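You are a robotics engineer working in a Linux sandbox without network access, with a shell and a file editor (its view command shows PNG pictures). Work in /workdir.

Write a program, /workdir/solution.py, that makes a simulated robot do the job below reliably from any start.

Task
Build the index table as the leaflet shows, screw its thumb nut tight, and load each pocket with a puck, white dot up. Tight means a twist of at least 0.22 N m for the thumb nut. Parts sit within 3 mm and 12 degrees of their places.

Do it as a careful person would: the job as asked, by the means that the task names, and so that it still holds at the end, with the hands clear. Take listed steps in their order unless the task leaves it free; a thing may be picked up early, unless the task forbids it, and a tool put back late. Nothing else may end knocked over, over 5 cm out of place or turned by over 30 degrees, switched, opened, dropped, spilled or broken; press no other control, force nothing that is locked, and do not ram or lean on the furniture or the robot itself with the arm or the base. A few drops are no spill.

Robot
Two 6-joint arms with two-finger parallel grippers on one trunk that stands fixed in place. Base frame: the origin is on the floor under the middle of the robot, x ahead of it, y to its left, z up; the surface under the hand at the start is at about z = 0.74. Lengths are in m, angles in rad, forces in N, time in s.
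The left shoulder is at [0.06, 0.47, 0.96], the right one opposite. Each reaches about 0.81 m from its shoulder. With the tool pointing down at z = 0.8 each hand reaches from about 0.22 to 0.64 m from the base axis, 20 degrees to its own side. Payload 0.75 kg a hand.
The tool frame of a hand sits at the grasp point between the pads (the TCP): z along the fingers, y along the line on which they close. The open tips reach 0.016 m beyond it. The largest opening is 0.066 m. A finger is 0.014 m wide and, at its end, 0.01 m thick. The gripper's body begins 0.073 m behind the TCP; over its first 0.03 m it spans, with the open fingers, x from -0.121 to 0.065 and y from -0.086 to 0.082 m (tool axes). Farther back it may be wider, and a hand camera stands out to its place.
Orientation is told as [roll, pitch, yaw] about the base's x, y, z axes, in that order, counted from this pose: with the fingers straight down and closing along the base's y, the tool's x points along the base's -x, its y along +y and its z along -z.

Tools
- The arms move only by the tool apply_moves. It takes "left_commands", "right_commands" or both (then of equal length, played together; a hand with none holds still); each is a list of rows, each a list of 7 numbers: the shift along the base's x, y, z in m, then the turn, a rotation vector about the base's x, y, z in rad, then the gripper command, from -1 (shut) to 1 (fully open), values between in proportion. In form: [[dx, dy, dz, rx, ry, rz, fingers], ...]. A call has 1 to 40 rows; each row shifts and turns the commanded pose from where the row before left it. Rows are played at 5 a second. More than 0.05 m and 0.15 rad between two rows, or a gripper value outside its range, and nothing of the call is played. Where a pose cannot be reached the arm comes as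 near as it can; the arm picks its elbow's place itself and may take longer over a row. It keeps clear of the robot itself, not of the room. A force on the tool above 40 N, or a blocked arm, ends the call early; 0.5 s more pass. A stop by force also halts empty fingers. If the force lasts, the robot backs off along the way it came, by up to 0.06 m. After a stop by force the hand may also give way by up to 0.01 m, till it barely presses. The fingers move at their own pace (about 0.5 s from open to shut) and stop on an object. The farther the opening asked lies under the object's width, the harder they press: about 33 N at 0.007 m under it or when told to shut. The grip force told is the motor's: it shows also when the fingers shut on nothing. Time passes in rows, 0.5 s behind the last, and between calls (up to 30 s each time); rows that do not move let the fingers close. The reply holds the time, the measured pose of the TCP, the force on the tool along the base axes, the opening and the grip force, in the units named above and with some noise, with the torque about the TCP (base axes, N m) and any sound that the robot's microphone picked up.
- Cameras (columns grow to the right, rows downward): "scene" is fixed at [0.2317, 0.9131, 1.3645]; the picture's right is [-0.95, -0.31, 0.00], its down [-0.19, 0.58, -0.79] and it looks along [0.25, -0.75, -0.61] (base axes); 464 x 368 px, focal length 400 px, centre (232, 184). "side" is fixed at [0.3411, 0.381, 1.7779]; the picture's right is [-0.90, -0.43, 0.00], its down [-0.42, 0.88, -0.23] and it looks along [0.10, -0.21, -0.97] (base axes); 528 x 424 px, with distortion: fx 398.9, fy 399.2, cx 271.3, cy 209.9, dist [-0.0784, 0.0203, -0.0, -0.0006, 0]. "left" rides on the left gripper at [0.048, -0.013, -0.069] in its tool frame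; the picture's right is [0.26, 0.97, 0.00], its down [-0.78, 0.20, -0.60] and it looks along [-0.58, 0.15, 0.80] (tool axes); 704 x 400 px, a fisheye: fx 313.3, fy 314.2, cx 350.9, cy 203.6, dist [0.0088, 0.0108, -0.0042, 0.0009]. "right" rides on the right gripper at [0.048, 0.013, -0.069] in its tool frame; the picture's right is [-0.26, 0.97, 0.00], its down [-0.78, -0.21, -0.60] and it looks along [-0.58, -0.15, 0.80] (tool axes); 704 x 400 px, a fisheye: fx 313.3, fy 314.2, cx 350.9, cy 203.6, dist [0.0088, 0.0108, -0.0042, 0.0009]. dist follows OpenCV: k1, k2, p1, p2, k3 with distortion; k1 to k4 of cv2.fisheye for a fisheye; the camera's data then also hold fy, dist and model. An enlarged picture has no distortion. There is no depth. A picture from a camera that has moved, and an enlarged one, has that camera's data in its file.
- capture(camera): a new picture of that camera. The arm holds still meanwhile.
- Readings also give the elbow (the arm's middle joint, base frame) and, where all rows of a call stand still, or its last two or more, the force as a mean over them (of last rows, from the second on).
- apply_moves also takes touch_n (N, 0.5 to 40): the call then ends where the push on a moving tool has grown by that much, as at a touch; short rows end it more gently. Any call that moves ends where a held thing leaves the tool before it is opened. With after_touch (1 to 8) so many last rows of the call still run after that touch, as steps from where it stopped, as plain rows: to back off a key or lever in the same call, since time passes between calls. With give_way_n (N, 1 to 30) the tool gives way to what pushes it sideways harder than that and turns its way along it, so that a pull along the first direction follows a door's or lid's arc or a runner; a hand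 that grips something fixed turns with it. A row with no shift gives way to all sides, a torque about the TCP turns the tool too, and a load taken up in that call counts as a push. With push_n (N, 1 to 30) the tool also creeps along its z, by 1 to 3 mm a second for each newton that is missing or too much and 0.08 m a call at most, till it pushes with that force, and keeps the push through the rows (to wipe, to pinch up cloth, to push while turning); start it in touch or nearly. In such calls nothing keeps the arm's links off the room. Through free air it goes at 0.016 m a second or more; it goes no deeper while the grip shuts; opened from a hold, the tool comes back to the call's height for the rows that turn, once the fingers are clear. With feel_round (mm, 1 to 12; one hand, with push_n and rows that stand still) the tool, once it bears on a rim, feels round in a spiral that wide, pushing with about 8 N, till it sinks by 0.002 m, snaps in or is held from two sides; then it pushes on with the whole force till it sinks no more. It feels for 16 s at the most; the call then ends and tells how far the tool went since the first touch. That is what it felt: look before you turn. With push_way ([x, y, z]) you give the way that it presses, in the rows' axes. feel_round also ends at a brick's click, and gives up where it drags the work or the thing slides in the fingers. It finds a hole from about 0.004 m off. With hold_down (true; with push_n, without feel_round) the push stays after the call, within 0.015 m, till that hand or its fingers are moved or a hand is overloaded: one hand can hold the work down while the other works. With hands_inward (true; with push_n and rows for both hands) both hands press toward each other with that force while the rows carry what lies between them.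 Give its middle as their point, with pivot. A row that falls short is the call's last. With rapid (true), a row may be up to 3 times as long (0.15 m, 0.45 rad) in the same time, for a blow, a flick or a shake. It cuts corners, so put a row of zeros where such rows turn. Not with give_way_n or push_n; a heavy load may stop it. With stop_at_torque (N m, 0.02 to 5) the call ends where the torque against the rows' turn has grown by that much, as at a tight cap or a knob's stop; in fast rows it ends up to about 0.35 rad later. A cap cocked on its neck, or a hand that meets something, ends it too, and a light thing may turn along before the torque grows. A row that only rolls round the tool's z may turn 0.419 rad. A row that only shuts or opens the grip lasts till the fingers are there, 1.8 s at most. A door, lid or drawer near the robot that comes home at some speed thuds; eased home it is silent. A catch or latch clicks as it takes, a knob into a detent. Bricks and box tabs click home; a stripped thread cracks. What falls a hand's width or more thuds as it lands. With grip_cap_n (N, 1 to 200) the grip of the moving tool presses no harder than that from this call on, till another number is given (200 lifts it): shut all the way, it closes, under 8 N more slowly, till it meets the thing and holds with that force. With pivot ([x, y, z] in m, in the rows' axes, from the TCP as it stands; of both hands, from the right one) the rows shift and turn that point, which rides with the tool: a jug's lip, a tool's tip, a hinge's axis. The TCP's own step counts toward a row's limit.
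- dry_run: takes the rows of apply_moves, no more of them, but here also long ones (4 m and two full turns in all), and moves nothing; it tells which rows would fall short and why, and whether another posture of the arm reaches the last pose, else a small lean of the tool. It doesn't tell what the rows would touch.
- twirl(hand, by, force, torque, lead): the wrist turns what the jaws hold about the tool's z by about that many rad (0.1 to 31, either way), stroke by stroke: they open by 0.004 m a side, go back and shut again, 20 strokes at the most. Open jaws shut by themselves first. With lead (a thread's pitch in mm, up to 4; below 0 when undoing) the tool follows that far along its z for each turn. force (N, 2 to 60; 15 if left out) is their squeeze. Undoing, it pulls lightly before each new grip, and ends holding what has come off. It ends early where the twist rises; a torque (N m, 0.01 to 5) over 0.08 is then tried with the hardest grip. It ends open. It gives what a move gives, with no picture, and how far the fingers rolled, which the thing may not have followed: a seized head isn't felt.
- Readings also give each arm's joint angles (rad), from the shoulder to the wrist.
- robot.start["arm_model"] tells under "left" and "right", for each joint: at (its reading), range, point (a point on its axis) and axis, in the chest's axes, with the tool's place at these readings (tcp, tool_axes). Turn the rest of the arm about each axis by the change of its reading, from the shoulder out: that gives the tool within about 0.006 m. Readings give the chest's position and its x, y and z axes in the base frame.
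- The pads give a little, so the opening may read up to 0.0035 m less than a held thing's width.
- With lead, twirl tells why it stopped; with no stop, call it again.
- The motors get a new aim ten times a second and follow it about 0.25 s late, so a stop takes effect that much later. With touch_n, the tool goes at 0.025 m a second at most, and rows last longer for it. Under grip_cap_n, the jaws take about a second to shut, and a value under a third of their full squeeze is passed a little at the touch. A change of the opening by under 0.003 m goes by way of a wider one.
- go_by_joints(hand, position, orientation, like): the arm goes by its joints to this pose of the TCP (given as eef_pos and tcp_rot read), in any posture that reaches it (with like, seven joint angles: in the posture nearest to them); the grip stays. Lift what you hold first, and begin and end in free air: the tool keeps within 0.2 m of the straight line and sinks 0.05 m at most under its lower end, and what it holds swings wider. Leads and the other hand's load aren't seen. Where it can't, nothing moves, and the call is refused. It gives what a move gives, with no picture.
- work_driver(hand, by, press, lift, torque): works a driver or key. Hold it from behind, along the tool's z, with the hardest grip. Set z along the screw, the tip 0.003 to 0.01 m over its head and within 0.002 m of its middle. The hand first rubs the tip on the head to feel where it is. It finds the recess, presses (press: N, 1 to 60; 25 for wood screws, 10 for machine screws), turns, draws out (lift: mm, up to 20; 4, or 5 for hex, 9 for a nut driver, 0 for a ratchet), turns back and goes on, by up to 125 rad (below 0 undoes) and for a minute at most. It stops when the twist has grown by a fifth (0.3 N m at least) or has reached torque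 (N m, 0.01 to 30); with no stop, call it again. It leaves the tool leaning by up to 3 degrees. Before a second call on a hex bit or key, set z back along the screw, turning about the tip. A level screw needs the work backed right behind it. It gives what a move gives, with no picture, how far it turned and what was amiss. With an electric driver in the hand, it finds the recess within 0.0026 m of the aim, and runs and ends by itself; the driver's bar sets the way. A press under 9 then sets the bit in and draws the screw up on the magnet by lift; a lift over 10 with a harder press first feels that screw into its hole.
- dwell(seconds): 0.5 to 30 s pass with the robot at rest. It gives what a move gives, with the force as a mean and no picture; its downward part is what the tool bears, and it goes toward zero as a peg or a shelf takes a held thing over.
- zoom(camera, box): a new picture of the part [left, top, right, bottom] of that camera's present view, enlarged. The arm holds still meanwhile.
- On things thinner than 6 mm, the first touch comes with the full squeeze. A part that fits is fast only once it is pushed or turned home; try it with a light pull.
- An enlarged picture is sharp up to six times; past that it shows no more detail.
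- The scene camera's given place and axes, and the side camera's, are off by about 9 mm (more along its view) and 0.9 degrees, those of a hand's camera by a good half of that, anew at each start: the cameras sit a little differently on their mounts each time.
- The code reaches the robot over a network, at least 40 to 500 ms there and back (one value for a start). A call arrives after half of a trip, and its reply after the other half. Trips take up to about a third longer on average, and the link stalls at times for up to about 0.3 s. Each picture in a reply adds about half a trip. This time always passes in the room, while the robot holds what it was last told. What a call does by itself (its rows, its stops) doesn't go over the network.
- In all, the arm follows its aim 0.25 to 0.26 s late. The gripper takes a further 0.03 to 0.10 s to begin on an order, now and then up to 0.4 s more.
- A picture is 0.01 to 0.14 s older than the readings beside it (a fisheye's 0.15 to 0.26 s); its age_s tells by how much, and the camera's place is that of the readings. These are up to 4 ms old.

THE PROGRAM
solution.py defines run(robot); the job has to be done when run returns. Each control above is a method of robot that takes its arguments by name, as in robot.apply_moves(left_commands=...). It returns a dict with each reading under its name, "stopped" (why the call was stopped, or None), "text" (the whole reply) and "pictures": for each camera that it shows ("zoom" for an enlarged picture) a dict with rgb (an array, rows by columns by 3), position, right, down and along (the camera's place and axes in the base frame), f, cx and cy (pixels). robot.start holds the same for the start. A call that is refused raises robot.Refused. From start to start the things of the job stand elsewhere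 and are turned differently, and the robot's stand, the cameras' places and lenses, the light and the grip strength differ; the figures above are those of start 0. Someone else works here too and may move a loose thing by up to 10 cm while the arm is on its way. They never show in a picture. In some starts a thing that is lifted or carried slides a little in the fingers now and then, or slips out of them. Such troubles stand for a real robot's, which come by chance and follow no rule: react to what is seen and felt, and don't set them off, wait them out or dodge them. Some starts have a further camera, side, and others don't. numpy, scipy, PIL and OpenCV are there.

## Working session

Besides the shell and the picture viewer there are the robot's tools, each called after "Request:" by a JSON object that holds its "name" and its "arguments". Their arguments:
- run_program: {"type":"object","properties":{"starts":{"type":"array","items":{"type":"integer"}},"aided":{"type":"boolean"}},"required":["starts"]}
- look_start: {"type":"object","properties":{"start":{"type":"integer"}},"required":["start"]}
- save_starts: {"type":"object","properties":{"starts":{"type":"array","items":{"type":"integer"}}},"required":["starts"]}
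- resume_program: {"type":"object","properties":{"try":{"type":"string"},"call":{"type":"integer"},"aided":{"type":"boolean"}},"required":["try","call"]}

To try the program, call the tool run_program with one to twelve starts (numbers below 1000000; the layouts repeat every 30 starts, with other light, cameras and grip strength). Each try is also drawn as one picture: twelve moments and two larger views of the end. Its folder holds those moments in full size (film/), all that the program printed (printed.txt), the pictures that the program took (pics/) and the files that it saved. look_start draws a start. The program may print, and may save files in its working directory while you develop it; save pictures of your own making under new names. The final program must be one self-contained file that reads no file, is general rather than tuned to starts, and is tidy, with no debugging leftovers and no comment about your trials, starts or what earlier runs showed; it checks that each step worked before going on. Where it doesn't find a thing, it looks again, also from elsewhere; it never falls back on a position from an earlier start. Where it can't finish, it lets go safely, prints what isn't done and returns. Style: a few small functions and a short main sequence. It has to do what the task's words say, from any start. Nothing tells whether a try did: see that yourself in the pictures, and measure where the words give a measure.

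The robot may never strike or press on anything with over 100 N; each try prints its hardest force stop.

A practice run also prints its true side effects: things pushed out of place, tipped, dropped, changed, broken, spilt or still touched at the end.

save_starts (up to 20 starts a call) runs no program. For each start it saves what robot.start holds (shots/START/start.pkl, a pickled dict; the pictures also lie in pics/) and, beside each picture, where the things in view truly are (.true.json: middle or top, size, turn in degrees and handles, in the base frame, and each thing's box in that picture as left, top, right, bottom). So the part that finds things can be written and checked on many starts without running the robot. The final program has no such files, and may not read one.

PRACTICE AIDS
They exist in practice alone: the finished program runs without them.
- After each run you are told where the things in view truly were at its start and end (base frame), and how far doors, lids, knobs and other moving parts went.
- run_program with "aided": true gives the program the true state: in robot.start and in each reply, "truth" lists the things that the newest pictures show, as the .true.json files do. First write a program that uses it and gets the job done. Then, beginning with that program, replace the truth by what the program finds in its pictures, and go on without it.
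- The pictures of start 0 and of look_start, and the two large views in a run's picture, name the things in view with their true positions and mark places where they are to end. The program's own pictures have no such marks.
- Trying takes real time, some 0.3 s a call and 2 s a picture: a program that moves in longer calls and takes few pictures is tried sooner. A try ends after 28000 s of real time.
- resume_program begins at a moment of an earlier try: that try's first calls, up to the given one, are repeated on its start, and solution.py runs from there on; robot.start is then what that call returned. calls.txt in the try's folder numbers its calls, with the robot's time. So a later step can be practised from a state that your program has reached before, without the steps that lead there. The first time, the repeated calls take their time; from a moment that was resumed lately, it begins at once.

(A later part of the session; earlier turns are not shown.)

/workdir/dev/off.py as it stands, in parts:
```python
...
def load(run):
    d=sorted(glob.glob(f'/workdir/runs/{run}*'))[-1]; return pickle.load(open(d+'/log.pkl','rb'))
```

Request:
{"name": "run_program", "arguments": {"starts": [35,8,10,11,12,13,14,15,16,17,18,19]}}

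```text
start 35: the program ran to its end; ended at 1378 s after 589 calls; force stops 2, the hardest at 40 N; side effects: none; picture: runs/027_start35/film.png
truly, at the start (base frame, m): ball bearing middle [0.527, -0.076, 0.745], turned 35.0 degrees; spindle middle [0.47, -0.271, 0.803], turned -125.0 degrees; geneva cross middle [0.626, 0.014, 0.752], turned 118.0 degrees; drive crank middle [0.368, 0.095, 0.753], turned 15.0 degrees; spacer sleeve middle [0.327, -0.236, 0.748], turned 6.0 degrees; index disc middle [0.559, 0.231, 0.754], turned 1.0 degrees; clamp washer middle [0.334, -0.239, 0.76], turned -82.0 degrees; work puck middle [0.404, 0.425, 0.749], turned 122.0 degrees; work puck middle [0.424, 0.311, 0.749], turned 138.0 degrees; work puck middle [0.35, 0.202, 0.749], turned -63.0 degrees; work puck middle [0.323, -0.042, 0.749], turned 0.0 degrees; thumb nut middle [0.311, -0.105, 0.75], turned -87.0 degrees; peg board middle [0.51, -0.216, 0.754], turned -125.0 degrees
truly, at the end (base frame, m): ball bearing middle [0.505, 0.065, 0.775], turned 23.0 degrees; spindle middle [0.505, 0.065, 0.812], turned 45.0 degrees; geneva cross middle [0.623, 0.027, 0.752], turned 130.0 degrees; drive crank middle [0.505, 0.007, 0.793], turned -91.0 degrees; spacer sleeve middle [0.327, -0.236, 0.748], turned 5.0 degrees; index disc middle [0.559, 0.231, 0.754], turned 1.0 degrees; clamp washer middle [0.392, -0.088, 0.744], turned -79.0 degrees; work puck middle [0.404, 0.425, 0.749], turned 122.0 degrees; work puck middle [0.424, 0.311, 0.749], turned 138.0 degrees; work puck middle [0.35, 0.202, 0.749], turned -63.0 degrees; work puck middle [0.323, -0.042, 0.749], turned 0.0 degrees; thumb nut middle [0.311, -0.105, 0.75], turned -87.0 degrees

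start 8: the program ran to its end; ended at 145 s after 60 calls; force stops 0; side effects: none; picture: runs/027_start8/film.png
truly, at the start (base frame, m): ball bearing middle [0.628, 0.243, 0.745], turned 143.0 degrees; spindle middle [0.626, -0.184, 0.803], turned -75.0 degrees; geneva cross middle [0.39, 0.039, 0.751], turned -28.0 degrees; drive crank middle [0.573, -0.291, 0.753], turned 143.0 degrees; spacer sleeve middle [0.442, -0.265, 0.748], turned -60.0 degrees; index disc middle [0.534, 0.388, 0.754], turned 83.0 degrees; clamp washer middle [0.689, -0.21, 0.744], turned -178.0 degrees; work puck middle [0.388, 0.315, 0.749], turned -130.0 degrees; work puck middle [0.347, 0.213, 0.749], turned -46.0 degrees; work puck middle [0.361, 0.147, 0.749], turned 67.0 degrees; work puck middle [0.31, 0.308, 0.749], turned 155.0 degrees; thumb nut middle [0.481, 0.033, 0.75], turned 162.0 degrees; peg board middle [0.608, -0.119, 0.754], turned -75.0 degrees
truly, at the end (base frame, m): ball bearing middle [0.628, 0.243, 0.745], turned 143.0 degrees; spindle middle [0.626, -0.184, 0.803], turned -75.0 degrees; geneva cross middle [0.39, 0.039, 0.751], turned -28.0 degrees; drive crank middle [0.573, -0.291, 0.753], turned 143.0 degrees; spacer sleeve middle [0.442, -0.265, 0.748], turned -60.0 degrees; index disc middle [0.534, 0.388, 0.754], turned 83.0 degrees; clamp washer middle [0.689, -0.21, 0.744], turned -178.0 degrees; work puck middle [0.388, 0.315, 0.749], turned -130.0 degrees; work puck middle [0.347, 0.213, 0.749], turned -46.0 degrees; work puck middle [0.361, 0.147, 0.749], turned 67.0 degrees; work puck middle [0.31, 0.308, 0.749], turned 155.0 degrees; thumb nut middle [0.481, 0.033, 0.75], turned 162.0 degrees; peg board middle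 [0.608, -0.119, 0.754], turned -75.0 degrees

start 10: the program ran to its end; ended at 1352 s after 587 calls; force stops 0; side effects: none; picture: runs/027_start10/film.png
truly, at the start (base frame, m): ball bearing middle [0.515, 0.035, 0.745], turned 169.0 degrees; spindle middle [0.463, -0.205, 0.803], turned -88.0 degrees; geneva cross middle [0.317, 0.088, 0.751], turned 47.0 degrees; drive crank middle [0.321, -0.079, 0.753], turned 75.0 degrees; spacer sleeve middle [0.332, 0.261, 0.748], turned -17.0 degrees; index disc middle [0.473, 0.488, 0.754], turned -94.0 degrees; clamp washer middle [0.584, -0.035, 0.744], turned -55.0 degrees; work puck middle [0.273, 0.313, 0.749], turned 94.0 degrees; work puck middle [0.462, 0.28, 0.749], turned -82.0 degrees; work puck middle [0.442, 0.358, 0.749], turned -159.0 degrees; work puck middle [0.571, 0.286, 0.749], turned -122.0 degrees; thumb nut middle [0.269, 0.184, 0.75], turned 149.0 degrees; peg board middle [0.461, -0.138, 0.754], turned -88.0 degrees
truly, at the end (base frame, m): ball bearing middle [0.455, 0.165, 0.775], turned 178.0 degrees; spindle middle [0.455, 0.165, 0.812], turned -139.0 degrees; geneva cross middle [0.455, 0.165, 0.796], turned 44.0 degrees; drive crank middle [0.455, 0.106, 0.793], turned -88.0 degrees; spacer sleeve middle [0.454, 0.165, 0.815], turned -21.0 degrees; index disc middle [0.455, 0.165, 0.837], turned -142.0 degrees; clamp washer middle [0.455, 0.165, 0.855], turned -25.0 degrees; work puck middle [0.4, 0.172, 0.837], turned 103.0 degrees; work puck middle [0.462, 0.219, 0.837], turned -65.0 degrees; work puck middle [0.448, 0.109, 0.837], turned 150.0 degrees; work puck middle [0.509, 0.158, 0.837], turned -55.0 degrees; thumb nut middle [0.455, 0.165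, 0.869], turned -3.0 degrees

start 11: the program ran to its end; ended at 865 s after 393 calls; force stops 0; side effects: none; picture: runs/027_start11/film.png
truly, at the start (base frame, m): ball bearing middle [0.491, 0.111, 0.757], turned -55.0 degrees; spindle middle [0.495, -0.07, 0.803], turned -92.0 degrees; geneva cross middle [0.397, 0.032, 0.751], turned -84.0 degrees; drive crank middle [0.6, 0.087, 0.753], turned -91.0 degrees; spacer sleeve middle [0.245, -0.095, 0.748], turned 106.0 degrees; index disc middle [0.501, 0.549, 0.754], turned -163.0 degrees; clamp washer middle [0.565, -0.082, 0.744], turned -167.0 degrees; work puck middle [0.488, 0.374, 0.749], turned 145.0 degrees; work puck middle [0.609, 0.26, 0.749], turned 30.0 degrees; work puck middle [0.32, 0.166, 0.749], turned 25.0 degrees; work puck middle [0.307, 0.255, 0.749], turned -4.0 degrees; thumb nut middle [0.368, -0.068, 0.75], turned 116.0 degrees; peg board middle [0.497, -0.003, 0.754], turned -92.0 degrees
truly, at the end (base frame, m): ball bearing middle [0.455, 0.215, 0.775], turned -53.0 degrees; spindle middle [0.455, 0.215, 0.812], turned -135.0 degrees; geneva cross middle [0.454, 0.215, 0.796], turned -45.0 degrees; drive crank middle [0.455, 0.157, 0.793], turned -91.0 degrees; spacer sleeve middle [0.245, -0.095, 0.748], turned 106.0 degrees; index disc middle [0.501, 0.549, 0.754], turned -163.0 degrees; clamp washer middle [0.565, -0.082, 0.744], turned -167.0 degrees; work puck middle [0.488, 0.374, 0.749], turned 145.0 degrees; work puck middle [0.284, 0.051, 0.749], turned 150.0 degrees; work puck middle [0.32, 0.166, 0.749], turned 25.0 degrees; work puck middle [0.307, 0.255, 0.749], turned -4.0 degrees; thumb nut middle [0.368, -0.068, 0.75], turned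 116.0 degrees

start 12: the program ran to its end; ended at 1312 s after 642 calls; force stops 0; side effects: none; picture: runs/027_start12/film.png
truly, at the start (base frame, m): ball bearing middle [0.603, 0.079, 0.745], turned -76.0 degrees; spindle middle [0.497, -0.113, 0.803], turned -96.0 degrees; geneva cross middle [0.376, 0.016, 0.751], turned -175.0 degrees; drive crank middle [0.376, -0.087, 0.753], turned -133.0 degrees; spacer sleeve middle [0.292, -0.082, 0.748], turned 157.0 degrees; index disc middle [0.384, 0.542, 0.754], turned 5.0 degrees; clamp washer middle [0.356, -0.19, 0.744], turned 17.0 degrees; work puck middle [0.27, 0.203, 0.749], turned 163.0 degrees; work puck middle [0.324, 0.41, 0.749], turned 17.0 degrees; work puck middle [0.349, 0.135, 0.749], turned 79.0 degrees; work puck middle [0.455, 0.389, 0.749], turned 74.0 degrees; thumb nut middle [0.604, -0.043, 0.75], turned -167.0 degrees; peg board middle [0.505, -0.045, 0.754], turned -96.0 degrees
truly, at the end (base frame, m): ball bearing middle [0.455, 0.215, 0.775], turned -106.0 degrees; spindle middle [0.455, 0.215, 0.812], turned -47.0 degrees; geneva cross middle [0.455, 0.215, 0.796], turned -134.0 degrees; drive crank middle [0.455, 0.156, 0.793], turned -87.0 degrees; spacer sleeve middle [0.455, 0.215, 0.815], turned -165.0 degrees; index disc middle [0.455, 0.215, 0.837], turned -50.0 degrees; clamp washer middle [0.454, 0.215, 0.855], turned 59.0 degrees; work puck middle [0.45, 0.159, 0.837], turned 134.0 degrees; work puck middle [0.459, 0.27, 0.837], turned -53.0 degrees; work puck middle [0.51, 0.211, 0.837], turned -102.0 degrees; work puck middle [0.398, 0.22, 0.837], turned 106.0 degrees; thumb nut middle [0.455, 0.215, 0.869], turned 35.0 degrees

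start 13: the program ran to its end; ended at 1460 s after 638 calls; force stops 0; side effects: none; picture: runs/027_start13/film.png
truly, at the start (base frame, m): ball bearing middle [0.277, 0.062, 0.745], turned 55.0 degrees; spindle middle [0.548, -0.15, 0.803], turned -91.0 degrees; geneva cross middle [0.407, 0.0, 0.751], turned 114.0 degrees; drive crank middle [0.369, -0.162, 0.753], turned -52.0 degrees; spacer sleeve middle [0.286, -0.139, 0.748], turned -114.0 degrees; index disc middle [0.432, 0.433, 0.754], turned -64.0 degrees; clamp washer middle [0.388, 0.144, 0.756], turned 112.0 degrees; work puck middle [0.355, 0.24, 0.749], turned -146.0 degrees; work puck middle [0.263, 0.229, 0.749], turned 149.0 degrees; work puck middle [0.278, 0.503, 0.749], turned -162.0 degrees; work puck middle [0.297, -0.007, 0.749], turned 143.0 degrees; thumb nut middle [0.57, 0.085, 0.75], turned -80.0 degrees; peg board middle [0.55, -0.082, 0.754], turned -91.0 degrees
truly, at the end (base frame, m): ball bearing middle [0.455, 0.165, 0.775], turned 45.0 degrees; spindle middle [0.455, 0.165, 0.812], turned -138.0 degrees; geneva cross middle [0.455, 0.165, 0.796], turned 135.0 degrees; drive crank middle [0.456, 0.106, 0.793], turned -83.0 degrees; spacer sleeve middle [0.455, 0.164, 0.815], turned 84.0 degrees; index disc middle [0.455, 0.165, 0.837], turned -141.0 degrees; clamp washer middle [0.455, 0.165, 0.855], turned 96.0 degrees; work puck middle [0.51, 0.158, 0.837], turned 114.0 degrees; work puck middle [0.401, 0.17, 0.837], turned 171.0 degrees; work puck middle [0.462, 0.22, 0.837], turned 104.0 degrees; work puck middle [0.45, 0.11, 0.837], turned 145.0 degrees; thumb nut middle [0.455, 0.165, 0.869], turned -11.0 degrees

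start 14: the program ran to its end; ended at 2019 s after 752 calls; force stops 0; side effects: none; picture: runs/027_start14/film.png
truly, at the start (base frame, m): ball bearing middle [0.408, 0.183, 0.745], turned -149.0 degrees; spindle middle [0.631, -0.06, 0.803], turned -93.0 degrees; geneva cross middle [0.466, -0.042, 0.751], turned -90.0 degrees; drive crank middle [0.658, -0.155, 0.753], turned -74.0 degrees; spacer sleeve middle [0.503, 0.091, 0.748], turned -15.0 degrees; index disc middle [0.547, 0.477, 0.754], turned -62.0 degrees; clamp washer middle [0.581, -0.081, 0.748], turned -35.0 degrees; work puck middle [0.362, 0.471, 0.749], turned 178.0 degrees; work puck middle [0.352, 0.406, 0.749], turned -8.0 degrees; work puck middle [0.627, 0.22, 0.749], turned -73.0 degrees; work puck middle [0.325, 0.194, 0.749], turned -89.0 degrees; thumb nut middle [0.328, 0.128, 0.75], turned 61.0 degrees; peg board middle [0.635, 0.008, 0.754], turned -93.0 degrees
truly, at the end (base frame, m): ball bearing middle [0.505, 0.215, 0.775], turned 150.0 degrees; spindle middle [0.589, 0.008, 0.754], turned 142.0 degrees; geneva cross middle [0.466, -0.042, 0.751], turned -90.0 degrees; drive crank middle [0.658, -0.155, 0.753], turned -74.0 degrees; spacer sleeve middle [0.398, 0.067, 0.748], turned -156.0 degrees; index disc middle [0.547, 0.477, 0.754], turned -62.0 degrees; clamp washer middle [0.322, -0.001, 0.744], turned 13.0 degrees; work puck middle [0.362, 0.471, 0.749], turned 178.0 degrees; work puck middle [0.352, 0.406, 0.749], turned -8.0 degrees; work puck middle [0.662, 0.18, 0.749], turned -70.0 degrees; work puck middle [0.325, 0.194, 0.749], turned -89.0 degrees; thumb nut middle [0.328, 0.128, 0.75], turned 61.0 degrees

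start 15: the program ran to its end; ended at 1272 s after 655 calls; force stops 0; side effects: none; picture: runs/027_start15/film.png
truly, at the start (base frame, m): ball bearing middle [0.289, 0.117, 0.745], turned 145.0 degrees; spindle middle [0.629, -0.205, 0.803], turned -92.0 degrees; geneva cross middle [0.411, -0.046, 0.751], turned -143.0 degrees; drive crank middle [0.417, -0.262, 0.753], turned -11.0 degrees; spacer sleeve middle [0.322, -0.152, 0.748], turned -157.0 degrees; index disc middle [0.55, 0.435, 0.754], turned -87.0 degrees; clamp washer middle [0.287, -0.141, 0.744], turned 62.0 degrees; work puck middle [0.438, 0.219, 0.749], turned 62.0 degrees; work puck middle [0.374, 0.431, 0.749], turned 118.0 degrees; work puck middle [0.289, 0.445, 0.749], turned -118.0 degrees; work puck middle [0.621, 0.151, 0.749], turned 122.0 degrees; thumb nut middle [0.314, 0.282, 0.75], turned 97.0 degrees; peg board middle [0.631, -0.137, 0.754], turned -92.0 degrees
truly, at the end (base frame, m): ball bearing middle [0.505, 0.115, 0.775], turned 135.0 degrees; spindle middle [0.505, 0.115, 0.812], turned -47.0 degrees; geneva cross middle [0.505, 0.115, 0.796], turned -134.0 degrees; drive crank middle [0.505, 0.056, 0.793], turned -87.0 degrees; spacer sleeve middle [0.505, 0.115, 0.815], turned -80.0 degrees; index disc middle [0.505, 0.115, 0.837], turned -141.0 degrees; clamp washer middle [0.505, 0.115, 0.855], turned 87.0 degrees; work puck middle [0.499, 0.059, 0.837], turned 33.0 degrees; work puck middle [0.45, 0.12, 0.837], turned 99.0 degrees; work puck middle [0.511, 0.17, 0.837], turned 173.0 degrees; work puck middle [0.559, 0.11, 0.837], turned 156.0 degrees; thumb nut middle [0.505, 0.115, 0.869], turned -102.0 degrees

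start 16: the program ran to its end; ended at 1574 s after 707 calls; force stops 0; side effects: none; picture: runs/027_start16/film.png
truly, at the start (base frame, m): ball bearing middle [0.616, -0.067, 0.745], turned 129.0 degrees; spindle middle [0.53, -0.285, 0.803], turned -91.0 degrees; geneva cross middle [0.428, -0.101, 0.751], turned 115.0 degrees; drive crank middle [0.643, -0.259, 0.753], turned -83.0 degrees; spacer sleeve middle [0.305, -0.112, 0.748], turned -50.0 degrees; index disc middle [0.548, 0.331, 0.754], turned 176.0 degrees; clamp washer middle [0.336, 0.006, 0.744], turned 150.0 degrees; work puck middle [0.386, 0.073, 0.749], turned 127.0 degrees; work puck middle [0.491, 0.189, 0.749], turned -105.0 degrees; work puck middle [0.264, 0.079, 0.749], turned -109.0 degrees; work puck middle [0.456, -0.234, 0.749], turned -168.0 degrees; thumb nut middle [0.357, -0.241, 0.75], turned 167.0 degrees; peg board middle [0.531, -0.217, 0.754], turned -91.0 degrees
truly, at the end (base frame, m): ball bearing middle [0.505, 0.065, 0.775], turned 157.0 degrees; spindle middle [0.505, 0.065, 0.812], turned -48.0 degrees; geneva cross middle [0.505, 0.065, 0.796], turned 135.0 degrees; drive crank middle [0.505, 0.006, 0.793], turned -88.0 degrees; spacer sleeve middle [0.505, 0.065, 0.815], turned -25.0 degrees; index disc middle [0.505, 0.065, 0.837], turned 128.0 degrees; clamp washer middle [0.505, 0.065, 0.855], turned 130.0 degrees; work puck middle [0.559, 0.059, 0.837], turned 143.0 degrees; work puck middle [0.512, 0.12, 0.837], turned -77.0 degrees; work puck middle [0.499, 0.011, 0.837], turned -131.0 degrees; work puck middle [0.45, 0.071, 0.837], turned -108.0 degrees; thumb nut middle [0.505, 0.065, 0.869], turned -118.0 degrees

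start 17: the program ran to its end; ended at 1432 s after 653 calls; force stops 0; side effects: none; picture: runs/027_start17/film.png
truly, at the start (base frame, m): ball bearing middle [0.365, -0.04, 0.745], turned 45.0 degrees; spindle middle [0.517, -0.325, 0.803], turned -89.0 degrees; geneva cross middle [0.398, -0.265, 0.751], turned 18.0 degrees; drive crank middle [0.604, -0.208, 0.753], turned -88.0 degrees; spacer sleeve middle [0.371, 0.094, 0.748], turned -37.0 degrees; index disc middle [0.509, 0.219, 0.754], turned -1.0 degrees; clamp washer middle [0.604, -0.079, 0.744], turned 151.0 degrees; work puck middle [0.266, 0.09, 0.749], turned 129.0 degrees; work puck middle [0.297, -0.217, 0.749], turned -164.0 degrees; work puck middle [0.335, 0.201, 0.749], turned -56.0 degrees; work puck middle [0.272, -0.002, 0.749], turned 159.0 degrees; thumb nut middle [0.341, -0.122, 0.75], turned 161.0 degrees; peg board middle [0.516, -0.257, 0.754], turned -89.0 degrees
truly, at the end (base frame, m): ball bearing middle [0.455, 0.015, 0.775], turned -23.0 degrees; spindle middle [0.455, 0.015, 0.812], turned -49.0 degrees; geneva cross middle [0.455, 0.015, 0.796], turned 44.0 degrees; drive crank middle [0.455, -0.044, 0.793], turned -88.0 degrees; spacer sleeve middle [0.455, 0.015, 0.815], turned -79.0 degrees; index disc middle [0.455, 0.015, 0.837], turned -53.0 degrees; clamp washer middle [0.455, 0.015, 0.855], turned 130.0 degrees; work puck middle [0.447, -0.041, 0.837], turned 110.0 degrees; work puck middle [0.4, 0.022, 0.837], turned 179.0 degrees; work puck middle [0.463, 0.07, 0.837], turned -88.0 degrees; work puck middle [0.51, 0.006, 0.837], turned -153.0 degrees; thumb nut middle [0.455, 0.015, 0.869], turned -157.0 degrees; ring binder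 middle [0.675, 0.57, 0.899], turned -90.0 degrees

start 18: the program ran to its end; ended at 1636 s after 720 calls; force stops 0; side effects: none; picture: runs/027_start18/film.png
truly, at the start (base frame, m): ball bearing middle [0.537, -0.296, 0.745], turned -15.0 degrees; spindle middle [0.592, -0.216, 0.803], turned -80.0 degrees; geneva cross middle [0.3, 0.022, 0.751], turned 89.0 degrees; drive crank middle [0.448, -0.197, 0.753], turned 31.0 degrees; spacer sleeve middle [0.271, -0.156, 0.748], turned 38.0 degrees; index disc middle [0.489, 0.333, 0.754], turned 124.0 degrees; clamp washer middle [0.285, -0.209, 0.744], turned 151.0 degrees; work puck middle [0.329, 0.261, 0.749], turned -134.0 degrees; work puck middle [0.415, 0.542, 0.749], turned 47.0 degrees; work puck middle [0.296, 0.334, 0.749], turned -126.0 degrees; work puck middle [0.315, 0.126, 0.749], turned 50.0 degrees; thumb nut middle [0.376, -0.062, 0.75], turned 33.0 degrees; peg board middle [0.579, -0.149, 0.754], turned -80.0 degrees
truly, at the end (base frame, m): ball bearing middle [0.455, 0.115, 0.775], turned -6.0 degrees; spindle middle [0.455, 0.115, 0.812], turned -48.0 degrees; geneva cross middle [0.455, 0.115, 0.796], turned 136.0 degrees; drive crank middle [0.455, 0.056, 0.793], turned -90.0 degrees; spacer sleeve middle [0.455, 0.115, 0.815], turned 55.0 degrees; index disc middle [0.455, 0.115, 0.837], turned 129.0 degrees; clamp washer middle [0.455, 0.115, 0.855], turned -149.0 degrees; work puck middle [0.511, 0.109, 0.837], turned -137.0 degrees; work puck middle [0.399, 0.121, 0.837], turned 20.0 degrees; work puck middle [0.449, 0.06, 0.837], turned -158.0 degrees; work puck middle [0.46, 0.171, 0.837], turned -6.0 degrees; thumb nut middle [0.455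, 0.115, 0.869], turned -32.0 degrees

start 19: the program ran to its end; ended at 2394 s after 813 calls; force stops 0; side effects: none; picture: runs/027_start19/film.png
truly, at the start (base frame, m): ball bearing middle [0.488, 0.018, 0.757], turned -178.0 degrees; spindle middle [0.469, -0.199, 0.803], turned -116.0 degrees; geneva cross middle [0.31, -0.077, 0.751], turned 98.0 degrees; drive crank middle [0.371, -0.195, 0.753], turned -94.0 degrees; spacer sleeve middle [0.328, 0.065, 0.748], turned -132.0 degrees; index disc middle [0.522, 0.304, 0.754], turned 175.0 degrees; clamp washer middle [0.624, -0.159, 0.744], turned 146.0 degrees; work puck middle [0.406, 0.153, 0.749], turned -68.0 degrees; work puck middle [0.35, 0.35, 0.749], turned -125.0 degrees; work puck middle [0.317, 0.431, 0.749], turned 39.0 degrees; work puck middle [0.393, 0.034, 0.749], turned -148.0 degrees; thumb nut middle [0.549, -0.314, 0.75], turned -78.0 degrees; peg board middle [0.499, -0.138, 0.754], turned -116.0 degrees
truly, at the end (base frame, m): ball bearing middle [0.505, 0.115, 0.775], turned -168.0 degrees; spindle middle [0.554, -0.185, 0.75], turned 12.0 degrees; geneva cross middle [0.31, -0.077, 0.751], turned 98.0 degrees; drive crank middle [0.371, -0.195, 0.753], turned -94.0 degrees; spacer sleeve middle [0.328, 0.065, 0.748], turned -132.0 degrees; index disc middle [0.522, 0.304, 0.754], turned 175.0 degrees; clamp washer middle [0.624, -0.159, 0.744], turned 146.0 degrees; work puck middle [0.406, 0.153, 0.749], turned -68.0 degrees; work puck middle [0.35, 0.35, 0.749], turned -125.0 degrees; work puck middle [0.317, 0.431, 0.749], turned 39.0 degrees; work puck middle [0.393, 0.034, 0.749], turned -148.0 degrees; thumb nut middle [0.549, -0.314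, 0.75], turned -78.0 degrees
```

```bash
cd /workdir; for s in 8 35; do echo "=== $s"; grep -v "inspect\|room " runs/027_start$s/notes.txt | cut -c1-190 | tail -120; done
```

```text
=== 8
[47] calibrated [0.5000 1.1000 1.1000 1.3000 1.3000 1.6000 0.9000 1.8000 2.3000 0.8000 1.0000 1.7000 0.8000 1.7000 1.2000 0.5000 5.8000 1.1000 1.9000]
[50] board 0.27 [0.5879 -0.0555 0.7400] 1.8348616089061576
Traceback (most recent call last):
  File "<string>", line 53, in session
  File "<string>", line 67, in body
  File "/workdir/src/z_main.py", line 43, in build
    search(cell)
    ~~~~~~^^^^^^
  File "/workdir/src/i_survey.py", line 131, in search
    survey(cell, turn=turn)
    ~~~~~~^^^^^^^^^^^^^^^^^
  File "/workdir/src/i_survey.py", line 118, in survey
    scan(cell, arm, bounds, doubts)
    ~~~~^^^^^^^^^^^^^^^^^^^^^^^^^^^
  File "/workdir/src/i_survey.py", line 78, in scan
    tilted, tilted_match = fit_tilted(view, kind, frame)
                           ~~~~~~~~~~^^^^^^^^^^^^^^^^^^^
  File "/workdir/src/f_finding.py", line 121, in fit_tilted
    return fit_part(view, kind, guesses, 0.012, [0.01, 0.01, 0.008, 0.15, 0.15, 0.2])
  File "/workdir/src/f_finding.py", line 100, in fit_part
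    doubt = min(1, colour_match(view, kind, frame) / 0.4) * min(1, share_in_sight(view, kind, frame) / 0.7)
                                                                   ~~~~~~~~~~~~~~^^^^^^^^^^^^^^^^^^^
  File "/workdir/src/f_finding.py", line 88, in share_in_sight
    return len(view.outline(kind.shape, seen)[0]) / len(kind.shape.seen_from(inverse(seen)[:3, 3]))
           ~~~~~~~~~~~~~~~~~~~~~~~~~~~~~~~~~~~~~~~^~~~~~~~~~~~~~~~~~~~~~~~~~~~~~~~~~~~~~~~~~~~~~~~~
ZeroDivisionError: division by zero

[60] == checkpoint end real 320 s cpu 50 s sim 120 s
=== 35
[53] calibrated [1.1000 2.0000 0.9000 0.6000 1.3000 1.9000 1.2000 1.2000 1.8000 1.0000 1.7000 1.3000 1.4000 2.6000 1.6000 2.0000 0.9000 1.9000 1.7000]
[58] board 0.59 [0.4648 -0.2699 0.7398] -2.1811504496646785
[82] board 0.26 [0.3055 -0.1205 0.7400] 0.08557649757633701
[89] board 0.15 [0.2187 -0.0238 0.7400] -1.5622576092097982
[97] board 0.3 [0.2313 0.1341 0.7401] 1.3233655787747975
[105] board 0.17 [0.5348 -0.1674 0.7400] 1.5768075571187168
[109] board 0.24 [0.7795 0.5572 0.7401] 0.08004660536392864
[115] board 0.12 [0.2030 0.5448 0.7400] 2.0792599783389885
[123] board 0.29 [0.8030 0.5532 0.7401] 0.05191546090753217
[129] board 0.21 [0.2363 0.4761 0.7401] 1.401449850733151
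[135] board 0.09 [0.7515 0.5453 0.7400] 0.03946020912582258
[145] board 0.65 [0.4656 -0.2720 0.7405] -2.181055145278717
[310] == checkpoint surveyed real 1688 s cpu 344 s sim 743 s
[313] measure geneva cross 0.82 [-2.8 -3.2 5.8 3.1 23.4 -1.0]
[316] measure geneva cross 0.76 [0.0 0.3 0.0 -2.8 -0.8 1.7]
[322] pick geneva cross [0.1 0.6 0.0 1.2 1.3 6.1]
[326] held geneva cross [0.39 0.78 0.78 0.78] [5.0 0.3 -0.5 5.7 -242.9 8.1] gap 0.024
the geneva cross has turned in the hand
[327] !! stopped in row 4 (left hand): the force on the tool passed its limit at 40 N (the readings are from after the stop); the commanded pose is now the measured one None []
the left arm was stopped: stopped in row 4 (left hand): the force on the tool passed its limit at 40 N (the readings are from after the stop); the commanded pose is now the measured one
[328] !! stopped in row 5 (left hand): the held thing left the tool; the commanded pose is now the measured one None []
the left arm was stopped: stopped in row 5 (left hand): the held thing left the tool; the commanded pose is now the measured one
[369] measure clamp washer 0.79 [-1.2 0.7 0.8 0.1 -2.1 -0.1]
[373] pick clamp washer [0.5 0.9 -0.4 7.7 2.3 -1.3]
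[377] held clamp washer [0.82 0.82 0.82 0.82] [-0.9 0.2 0.7 12.4 8.3 -0.0] gap 0.0329
[380] held clamp washer [0.84 0.84 0.84 0.84] [-0.1 0.2 0.0 13.1 -0.6 0.0] gap 0.0329
[381]   sink 1.5 [-2.3 -2.3 1.0 -5.8 10.5 2.9] [-2.90 -3.40 1.60]
[386] measure clamp washer 0.79 [-1.9 -1.7 -0.4 7.3 4.1 -0.0]
[386] plan ball bearing right cost 0.8 3.19 lean 0.2 [0.2843 0.0330 0.7400]
[390] measure ball bearing 0.77 [-1.1 -0.8 3.2 2.9 5.9 0.3]
[395] pick ball bearing [0.7 0.4 1.0 1.4 -4.7 -1.6]
[399] held ball bearing [0.77 0.77 0.77 0.77] [-1.0 0.2 1.1 8.5 0.4 -0.0] gap 0.0339
[402] held ball bearing [0.79 0.79 0.79 0.79] [-0.0 0.2 -0.1 3.1 0.1 -0.0] gap 0.0335
[403]   sink 1.5 [-1.5 2.0 2.8 2.0 -1.0 -0.1] [-0.30 0.00 1.40]
[404]   sink 3 [-1.9 2.0 2.5 3.3 1.7 -1.4] [0.30 0.20 4.80]
[406]   sink 4.5 [-2.0 2.3 2.5 5.9 2.7 -0.8] [-0.90 -1.40 8.10]
[410] held ball bearing [0.83 0.83 0.83 0.83] [0.1 0.2 0.1 8.5 -0.8 -0.0] gap 0.0335
[414] measure ball bearing 0.79 [-1.5 2.1 1.4 7.6 1.7 0.0]
[414] plan ball bearing left cost 0.57 0.57 lean 0.1 [0.4994 0.0655 0.7700]
[418] measure ball bearing 0.7 [0.8 -0.1 -2.6 -28.1 5.5 2.2]
[424] pick ball bearing [-0.3 0.6 -0.1 1.1 0.5 -1.8]
[427] held ball bearing [0.72 0.72 0.72 0.72] [0.0 0.4 0.8 1.2 6.7 0.0] gap 0.0338
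[430] held ball bearing [0.77 0.78 0.77 0.77] [-0.2 0.3 0.1 -2.2 4.6 0.0] gap 0.0338
[438]   lined up [-0.1 0.5 0.0 -0.9 3.0 -1.0] 2.5
[439]   dip 0.0065 [-0.3 -0.6 -3.6 -0.5 -2.2 1.8] [9.10 -8.40 1.30]
[440]   sink 1.5 [-0.5 -0.8 0.3 0.3 1.3 0.5] [6.30 -4.80 2.50]
[444] measure ball bearing 0.75 [0.1 -0.5 0.2 -3.4 -3.1 -0.1]
[444] == checkpoint ball bearing real 2082 s cpu 424 s sim 1021 s
[444] plan spindle right cost 2.31 2.31 lean 0.6 [0.4994 0.0655 0.7570]
[449] measure spindle 0.7 [-2.6 -2.0 -1.6 -2.4 19.1 -1.7]
[453] pick spindle [1.0 -0.1 0.5 3.7 -3.0 -0.2]
[457] held spindle [0.70 0.70 0.70 0.70] [-2.7 0.3 -0.3 1.9 20.4 -0.2] gap 0.011
[462] held spindle [0.72 0.72 0.72 0.63] [-0.4 0.3 -1.0 1.4 -0.8 -0.1] gap 0.011
[467]   lined up [-0.6 0.2 0.0 -0.5 -1.6 5.1] 3.2
[468]   dip 0.0065 [-1.5 -2.1 -5.0 -6.5 8.4 -3.8] [-6.70 -7.40 -2.50]
[469]   sink 1.5 [0.1 0.1 0.3 -1.0 0.2 0.8] [4.10 4.80 4.90]
[474] measure spindle 0.63 [0.1 -0.7 1.8 8.4 -9.5 -61.4]
[474] == checkpoint spindle real 2155 s cpu 427 s sim 1083 s
[474] plan drive crank right cost 3.69 3.69 lean 0.5 [0.4996 0.0155 0.7800]
[478] measure drive crank 0.82 [0.8 1.7 -0.7 7.6 -3.2 0.2]
[482] pick drive crank [-0.6 -0.4 0.6 0.7 5.3 0.0]
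[486] held drive crank [0.84 0.84 0.84 0.84] [-0.1 0.2 0.3 -5.0 -17.8 -8.1] gap 0.0196
[490] held drive crank [0.80 0.80 0.80 0.80] [-0.2 0.2 -0.2 -2.8 11.2 5.5] gap 0.0196
[500]   lined up [-0.9 0.2 0.0 3.0 5.5 -2.2] 3.7
[501]   dip 0.0065 [-1.2 -0.7 -2.1 -1.0 3.0 -2.1] [-4.40 -6.10 0.30]
[502]   dip 0.0095 [-1.0 -0.7 -5.6 1.3 9.1 -4.7] [-6.80 -8.70 -1.00]
[503]   sink 1.5 [-0.4 -0.2 -0.4 0.6 7.0 -3.6] [2.90 2.60 5.20]
[508] measure drive crank 0.81 [0.7 -0.0 -1.2 2.3 -3.1 -6.1]
[508] == checkpoint drive crank real 2232 s cpu 437 s sim 1149 s
[508] plan geneva cross left cost inf inf lean 0.3 [0.4994 0.0655 0.7850]
[512] measure geneva cross 0.77 [-0.2 -0.8 -0.9 -21.6 14.8 -5.3]
[512] plan geneva cross left cost 17.84 17.84 lean 0.85 [0.4994 0.0655 0.7850]
[516] measure geneva cross 0.85 [-1.4 -0.8 1.4 10.4 1.0 -1.3]
[521] pick geneva cross [0.8 0.3 0.7 4.1 -4.4 -1.1]
[524] held geneva cross [0.81 0.81 0.81 0.81] [1.9 0.5 0.0 14.0 -83.6 9.5] gap 0.0239
[525] !! stopped in row 3 (left hand): the force on the tool passed its limit at 40 N (the readings are from after the stop); the commanded pose is now the measured one None []
the left arm was stopped: stopped in row 3 (left hand): the force on the tool passed its limit at 40 N (the readings are from after the stop); the commanded pose is now the measured one
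[526] !! stopped in row 5 (left hand): the held thing left the tool; the commanded pose is now the measured one None []
the left arm was stopped: stopped in row 5 (left hand): the held thing left the tool; the commanded pose is now the measured one
[565] plan geneva cross left cost inf inf lean 0.3 [0.4994 0.0655 0.7850]
[568] measure geneva cross 0.86 [-1.5 -0.2 1.1 -10.6 13.3 -5.1]
[568] plan geneva cross left cost inf inf lean 0.3 [0.4994 0.0655 0.7850]
[570] measure geneva cross 0.85 [0.4 -0.1 -0.2 -0.8 0.5 -1.4]
[570] plan geneva cross left cost inf inf lean 0.3 [0.4994 0.0655 0.7850]
[572] measure geneva cross 0.88 [0.7 -2.3 0.4 -9.4 -2.6 1.7]
[572] plan geneva cross left cost inf inf lean 0.3 [0.4994 0.0655 0.7850]
[575] measure geneva cross 0.87 [-0.9 2.4 -0.4 8.0 1.9 -0.9]
[575] plan geneva cross left cost inf inf lean 0.3 [0.4994 0.0655 0.7850]
[577] measure geneva cross 0.86 [-0.2 -0.2 0.1 0.8 0.2 -0.6]
[577] plan geneva cross left cost inf inf lean 0.3 [0.4994 0.0655 0.7850]
[579] measure geneva cross 0.87 [0.1 0.1 0.0 -0.3 0.5 0.7]
[579] plan geneva cross left cost inf inf lean 0.3 [0.4994 0.0655 0.7850]
[582] measure geneva cross 0.88 [-0.1 -0.2 -0.2 0.1 0.2 -0.5]
[582] plan geneva cross left cost inf inf lean 0.3 [0.4994 0.0655 0.7850]
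[585] measure geneva cross 0.86 [0.2 -0.0 -0.0 -0.5 0.0 0.1]
NOT DONE the geneva cross is not fitted ['geneva cross', 'spacer sleeve', 'index disc', 'clamp washer', 'thumb nut', 'work puck', 'work puck', 'work puck', 'work puck']
FINISHED False
[589] == checkpoint end real 2574 s cpu 542 s sim 1378 s
```

```bash
cd /workdir && cat dev/show.py; python3 dev/show.py 027_start35:316 027_start35:326 027_start35:512 027_start35:524 027_start35:568 027_start35:585; python3 - <<'E'
import pickle,numpy as np
R=pickle.load(open('/workdir/runs/027_start35/replies.pkl','rb'))
for c,n,r,k in R:
    if 320<=c<=329 or 520<=c<=527: print(c,n,np.round(r['left_eef_pos'],4),r['left_contact_force'],r['left_finger_gap'],r['stopped'])
E
```

```text
"""show.py run:call ... - logged pictures with what was believed (yellow: before, green: next belief)"""
import sys
exec(open('/workdir/dev/off.py').read())
KN={k.name:k for k in KINDS}; ims=[]; cache={}
only=[a[1:] for a in sys.argv[1:] if a.startswith('+')]
for a in sys.argv[1:]:
    if a.startswith('+'): continue
    run,c=a.split(':'); L,S=cache.setdefault(run,load(run)); i=min(range(len(L)),key=lambda i:abs(L[i]['call']-int(c))); e=L[i]; v=entry_view(e); cam=v.camera()
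    im=(255*(v.rgb/255.)**.75).astype(np.uint8); n=L[i+1] if i+1<len(L) else dict(S,held=None)
    if e['held']: overlay(v,KN[e['held']].shape,inverse(v.arm.mount)@n['hold'],im,(0,255,0))
    else:
        for name,f,x in n['things']:
            if (not only or any(o in name for o in only)) and apply(inverse(cam),f[:3,3])[2]>0.02: overlay(v,KN[name].shape,inverse(cam)@f,im,(0,255,0))
    cv2.putText(im,a+' '+e['who'][1],(20,30),0,.8,(255,255,0),2); ims.append(im)
mont(ims,cols=min(3,len(ims)),size=620)
320 apply_moves [0.6238 0.0163 0.7818] [5.5, -5.7, -2.3] 0.0372 None
321 apply_moves [0.6208 0.0171 0.7762] [0.3, 0.2, -1.7] 0.0372 None
322 apply_moves [0.6217 0.016  0.7792] [-1.2, 0.2, 0.3] 0.0372 None
323 apply_moves [0.6218 0.016  0.7792] [0.0, -0.7, -0.6] 0.024 None
324 apply_moves [0.6171 0.0214 0.7893] [6.1, -5.4, -9.3] 0.024 None
327 apply_moves [0.6158 0.0305 0.7909] [3.7, -3.0, -0.1] 0.024 stopped in row 4 (left hand): the force on the tool passed its limit at 40 N (the readings are from after the stop); the commanded pose is now the measured one
328 apply_moves [0.6152 0.0297 0.8533] [1.1, 0.0, 2.6] 0.0002 stopped in row 5 (left hand): the held thing left the tool; the commanded pose is now the measured one
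329 apply_moves [0.6153 0.0296 0.8518] [0.9, 0.5, 1.8] 0.0372 None
520 apply_moves [0.628  0.0371 0.7821] [2.1, -0.2, -1.0] 0.0376 None
521 apply_moves [0.6254 0.037  0.7771] [-1.8, 0.7, 1.1] 0.0376 None
522 apply_moves [0.6255 0.037  0.7773] [0.7, -1.0, -0.1] 0.0239 None
523 apply_moves [0.6218 0.043  0.7866] [15.5, -8.9, -12.2] 0.0239 None
525 apply_moves [0.6183 0.0473 0.7862] [-4.3, 2.0, 0.3] 0.024 stopped in row 3 (left hand): the force on the tool passed its limit at 40 N (the readings are from after the stop); the commanded pose is now the measured one
526 apply_moves [0.6195 0.0457 0.8456] [1.0, 0.2, 1.2] 0.0 stopped in row 5 (left hand): the held thing left the tool; the commanded pose is now the measured one
527 apply_moves [0.6181 0.0458 0.841 ] [-8.2, 4.9, 1.9] 0.0368 None
```

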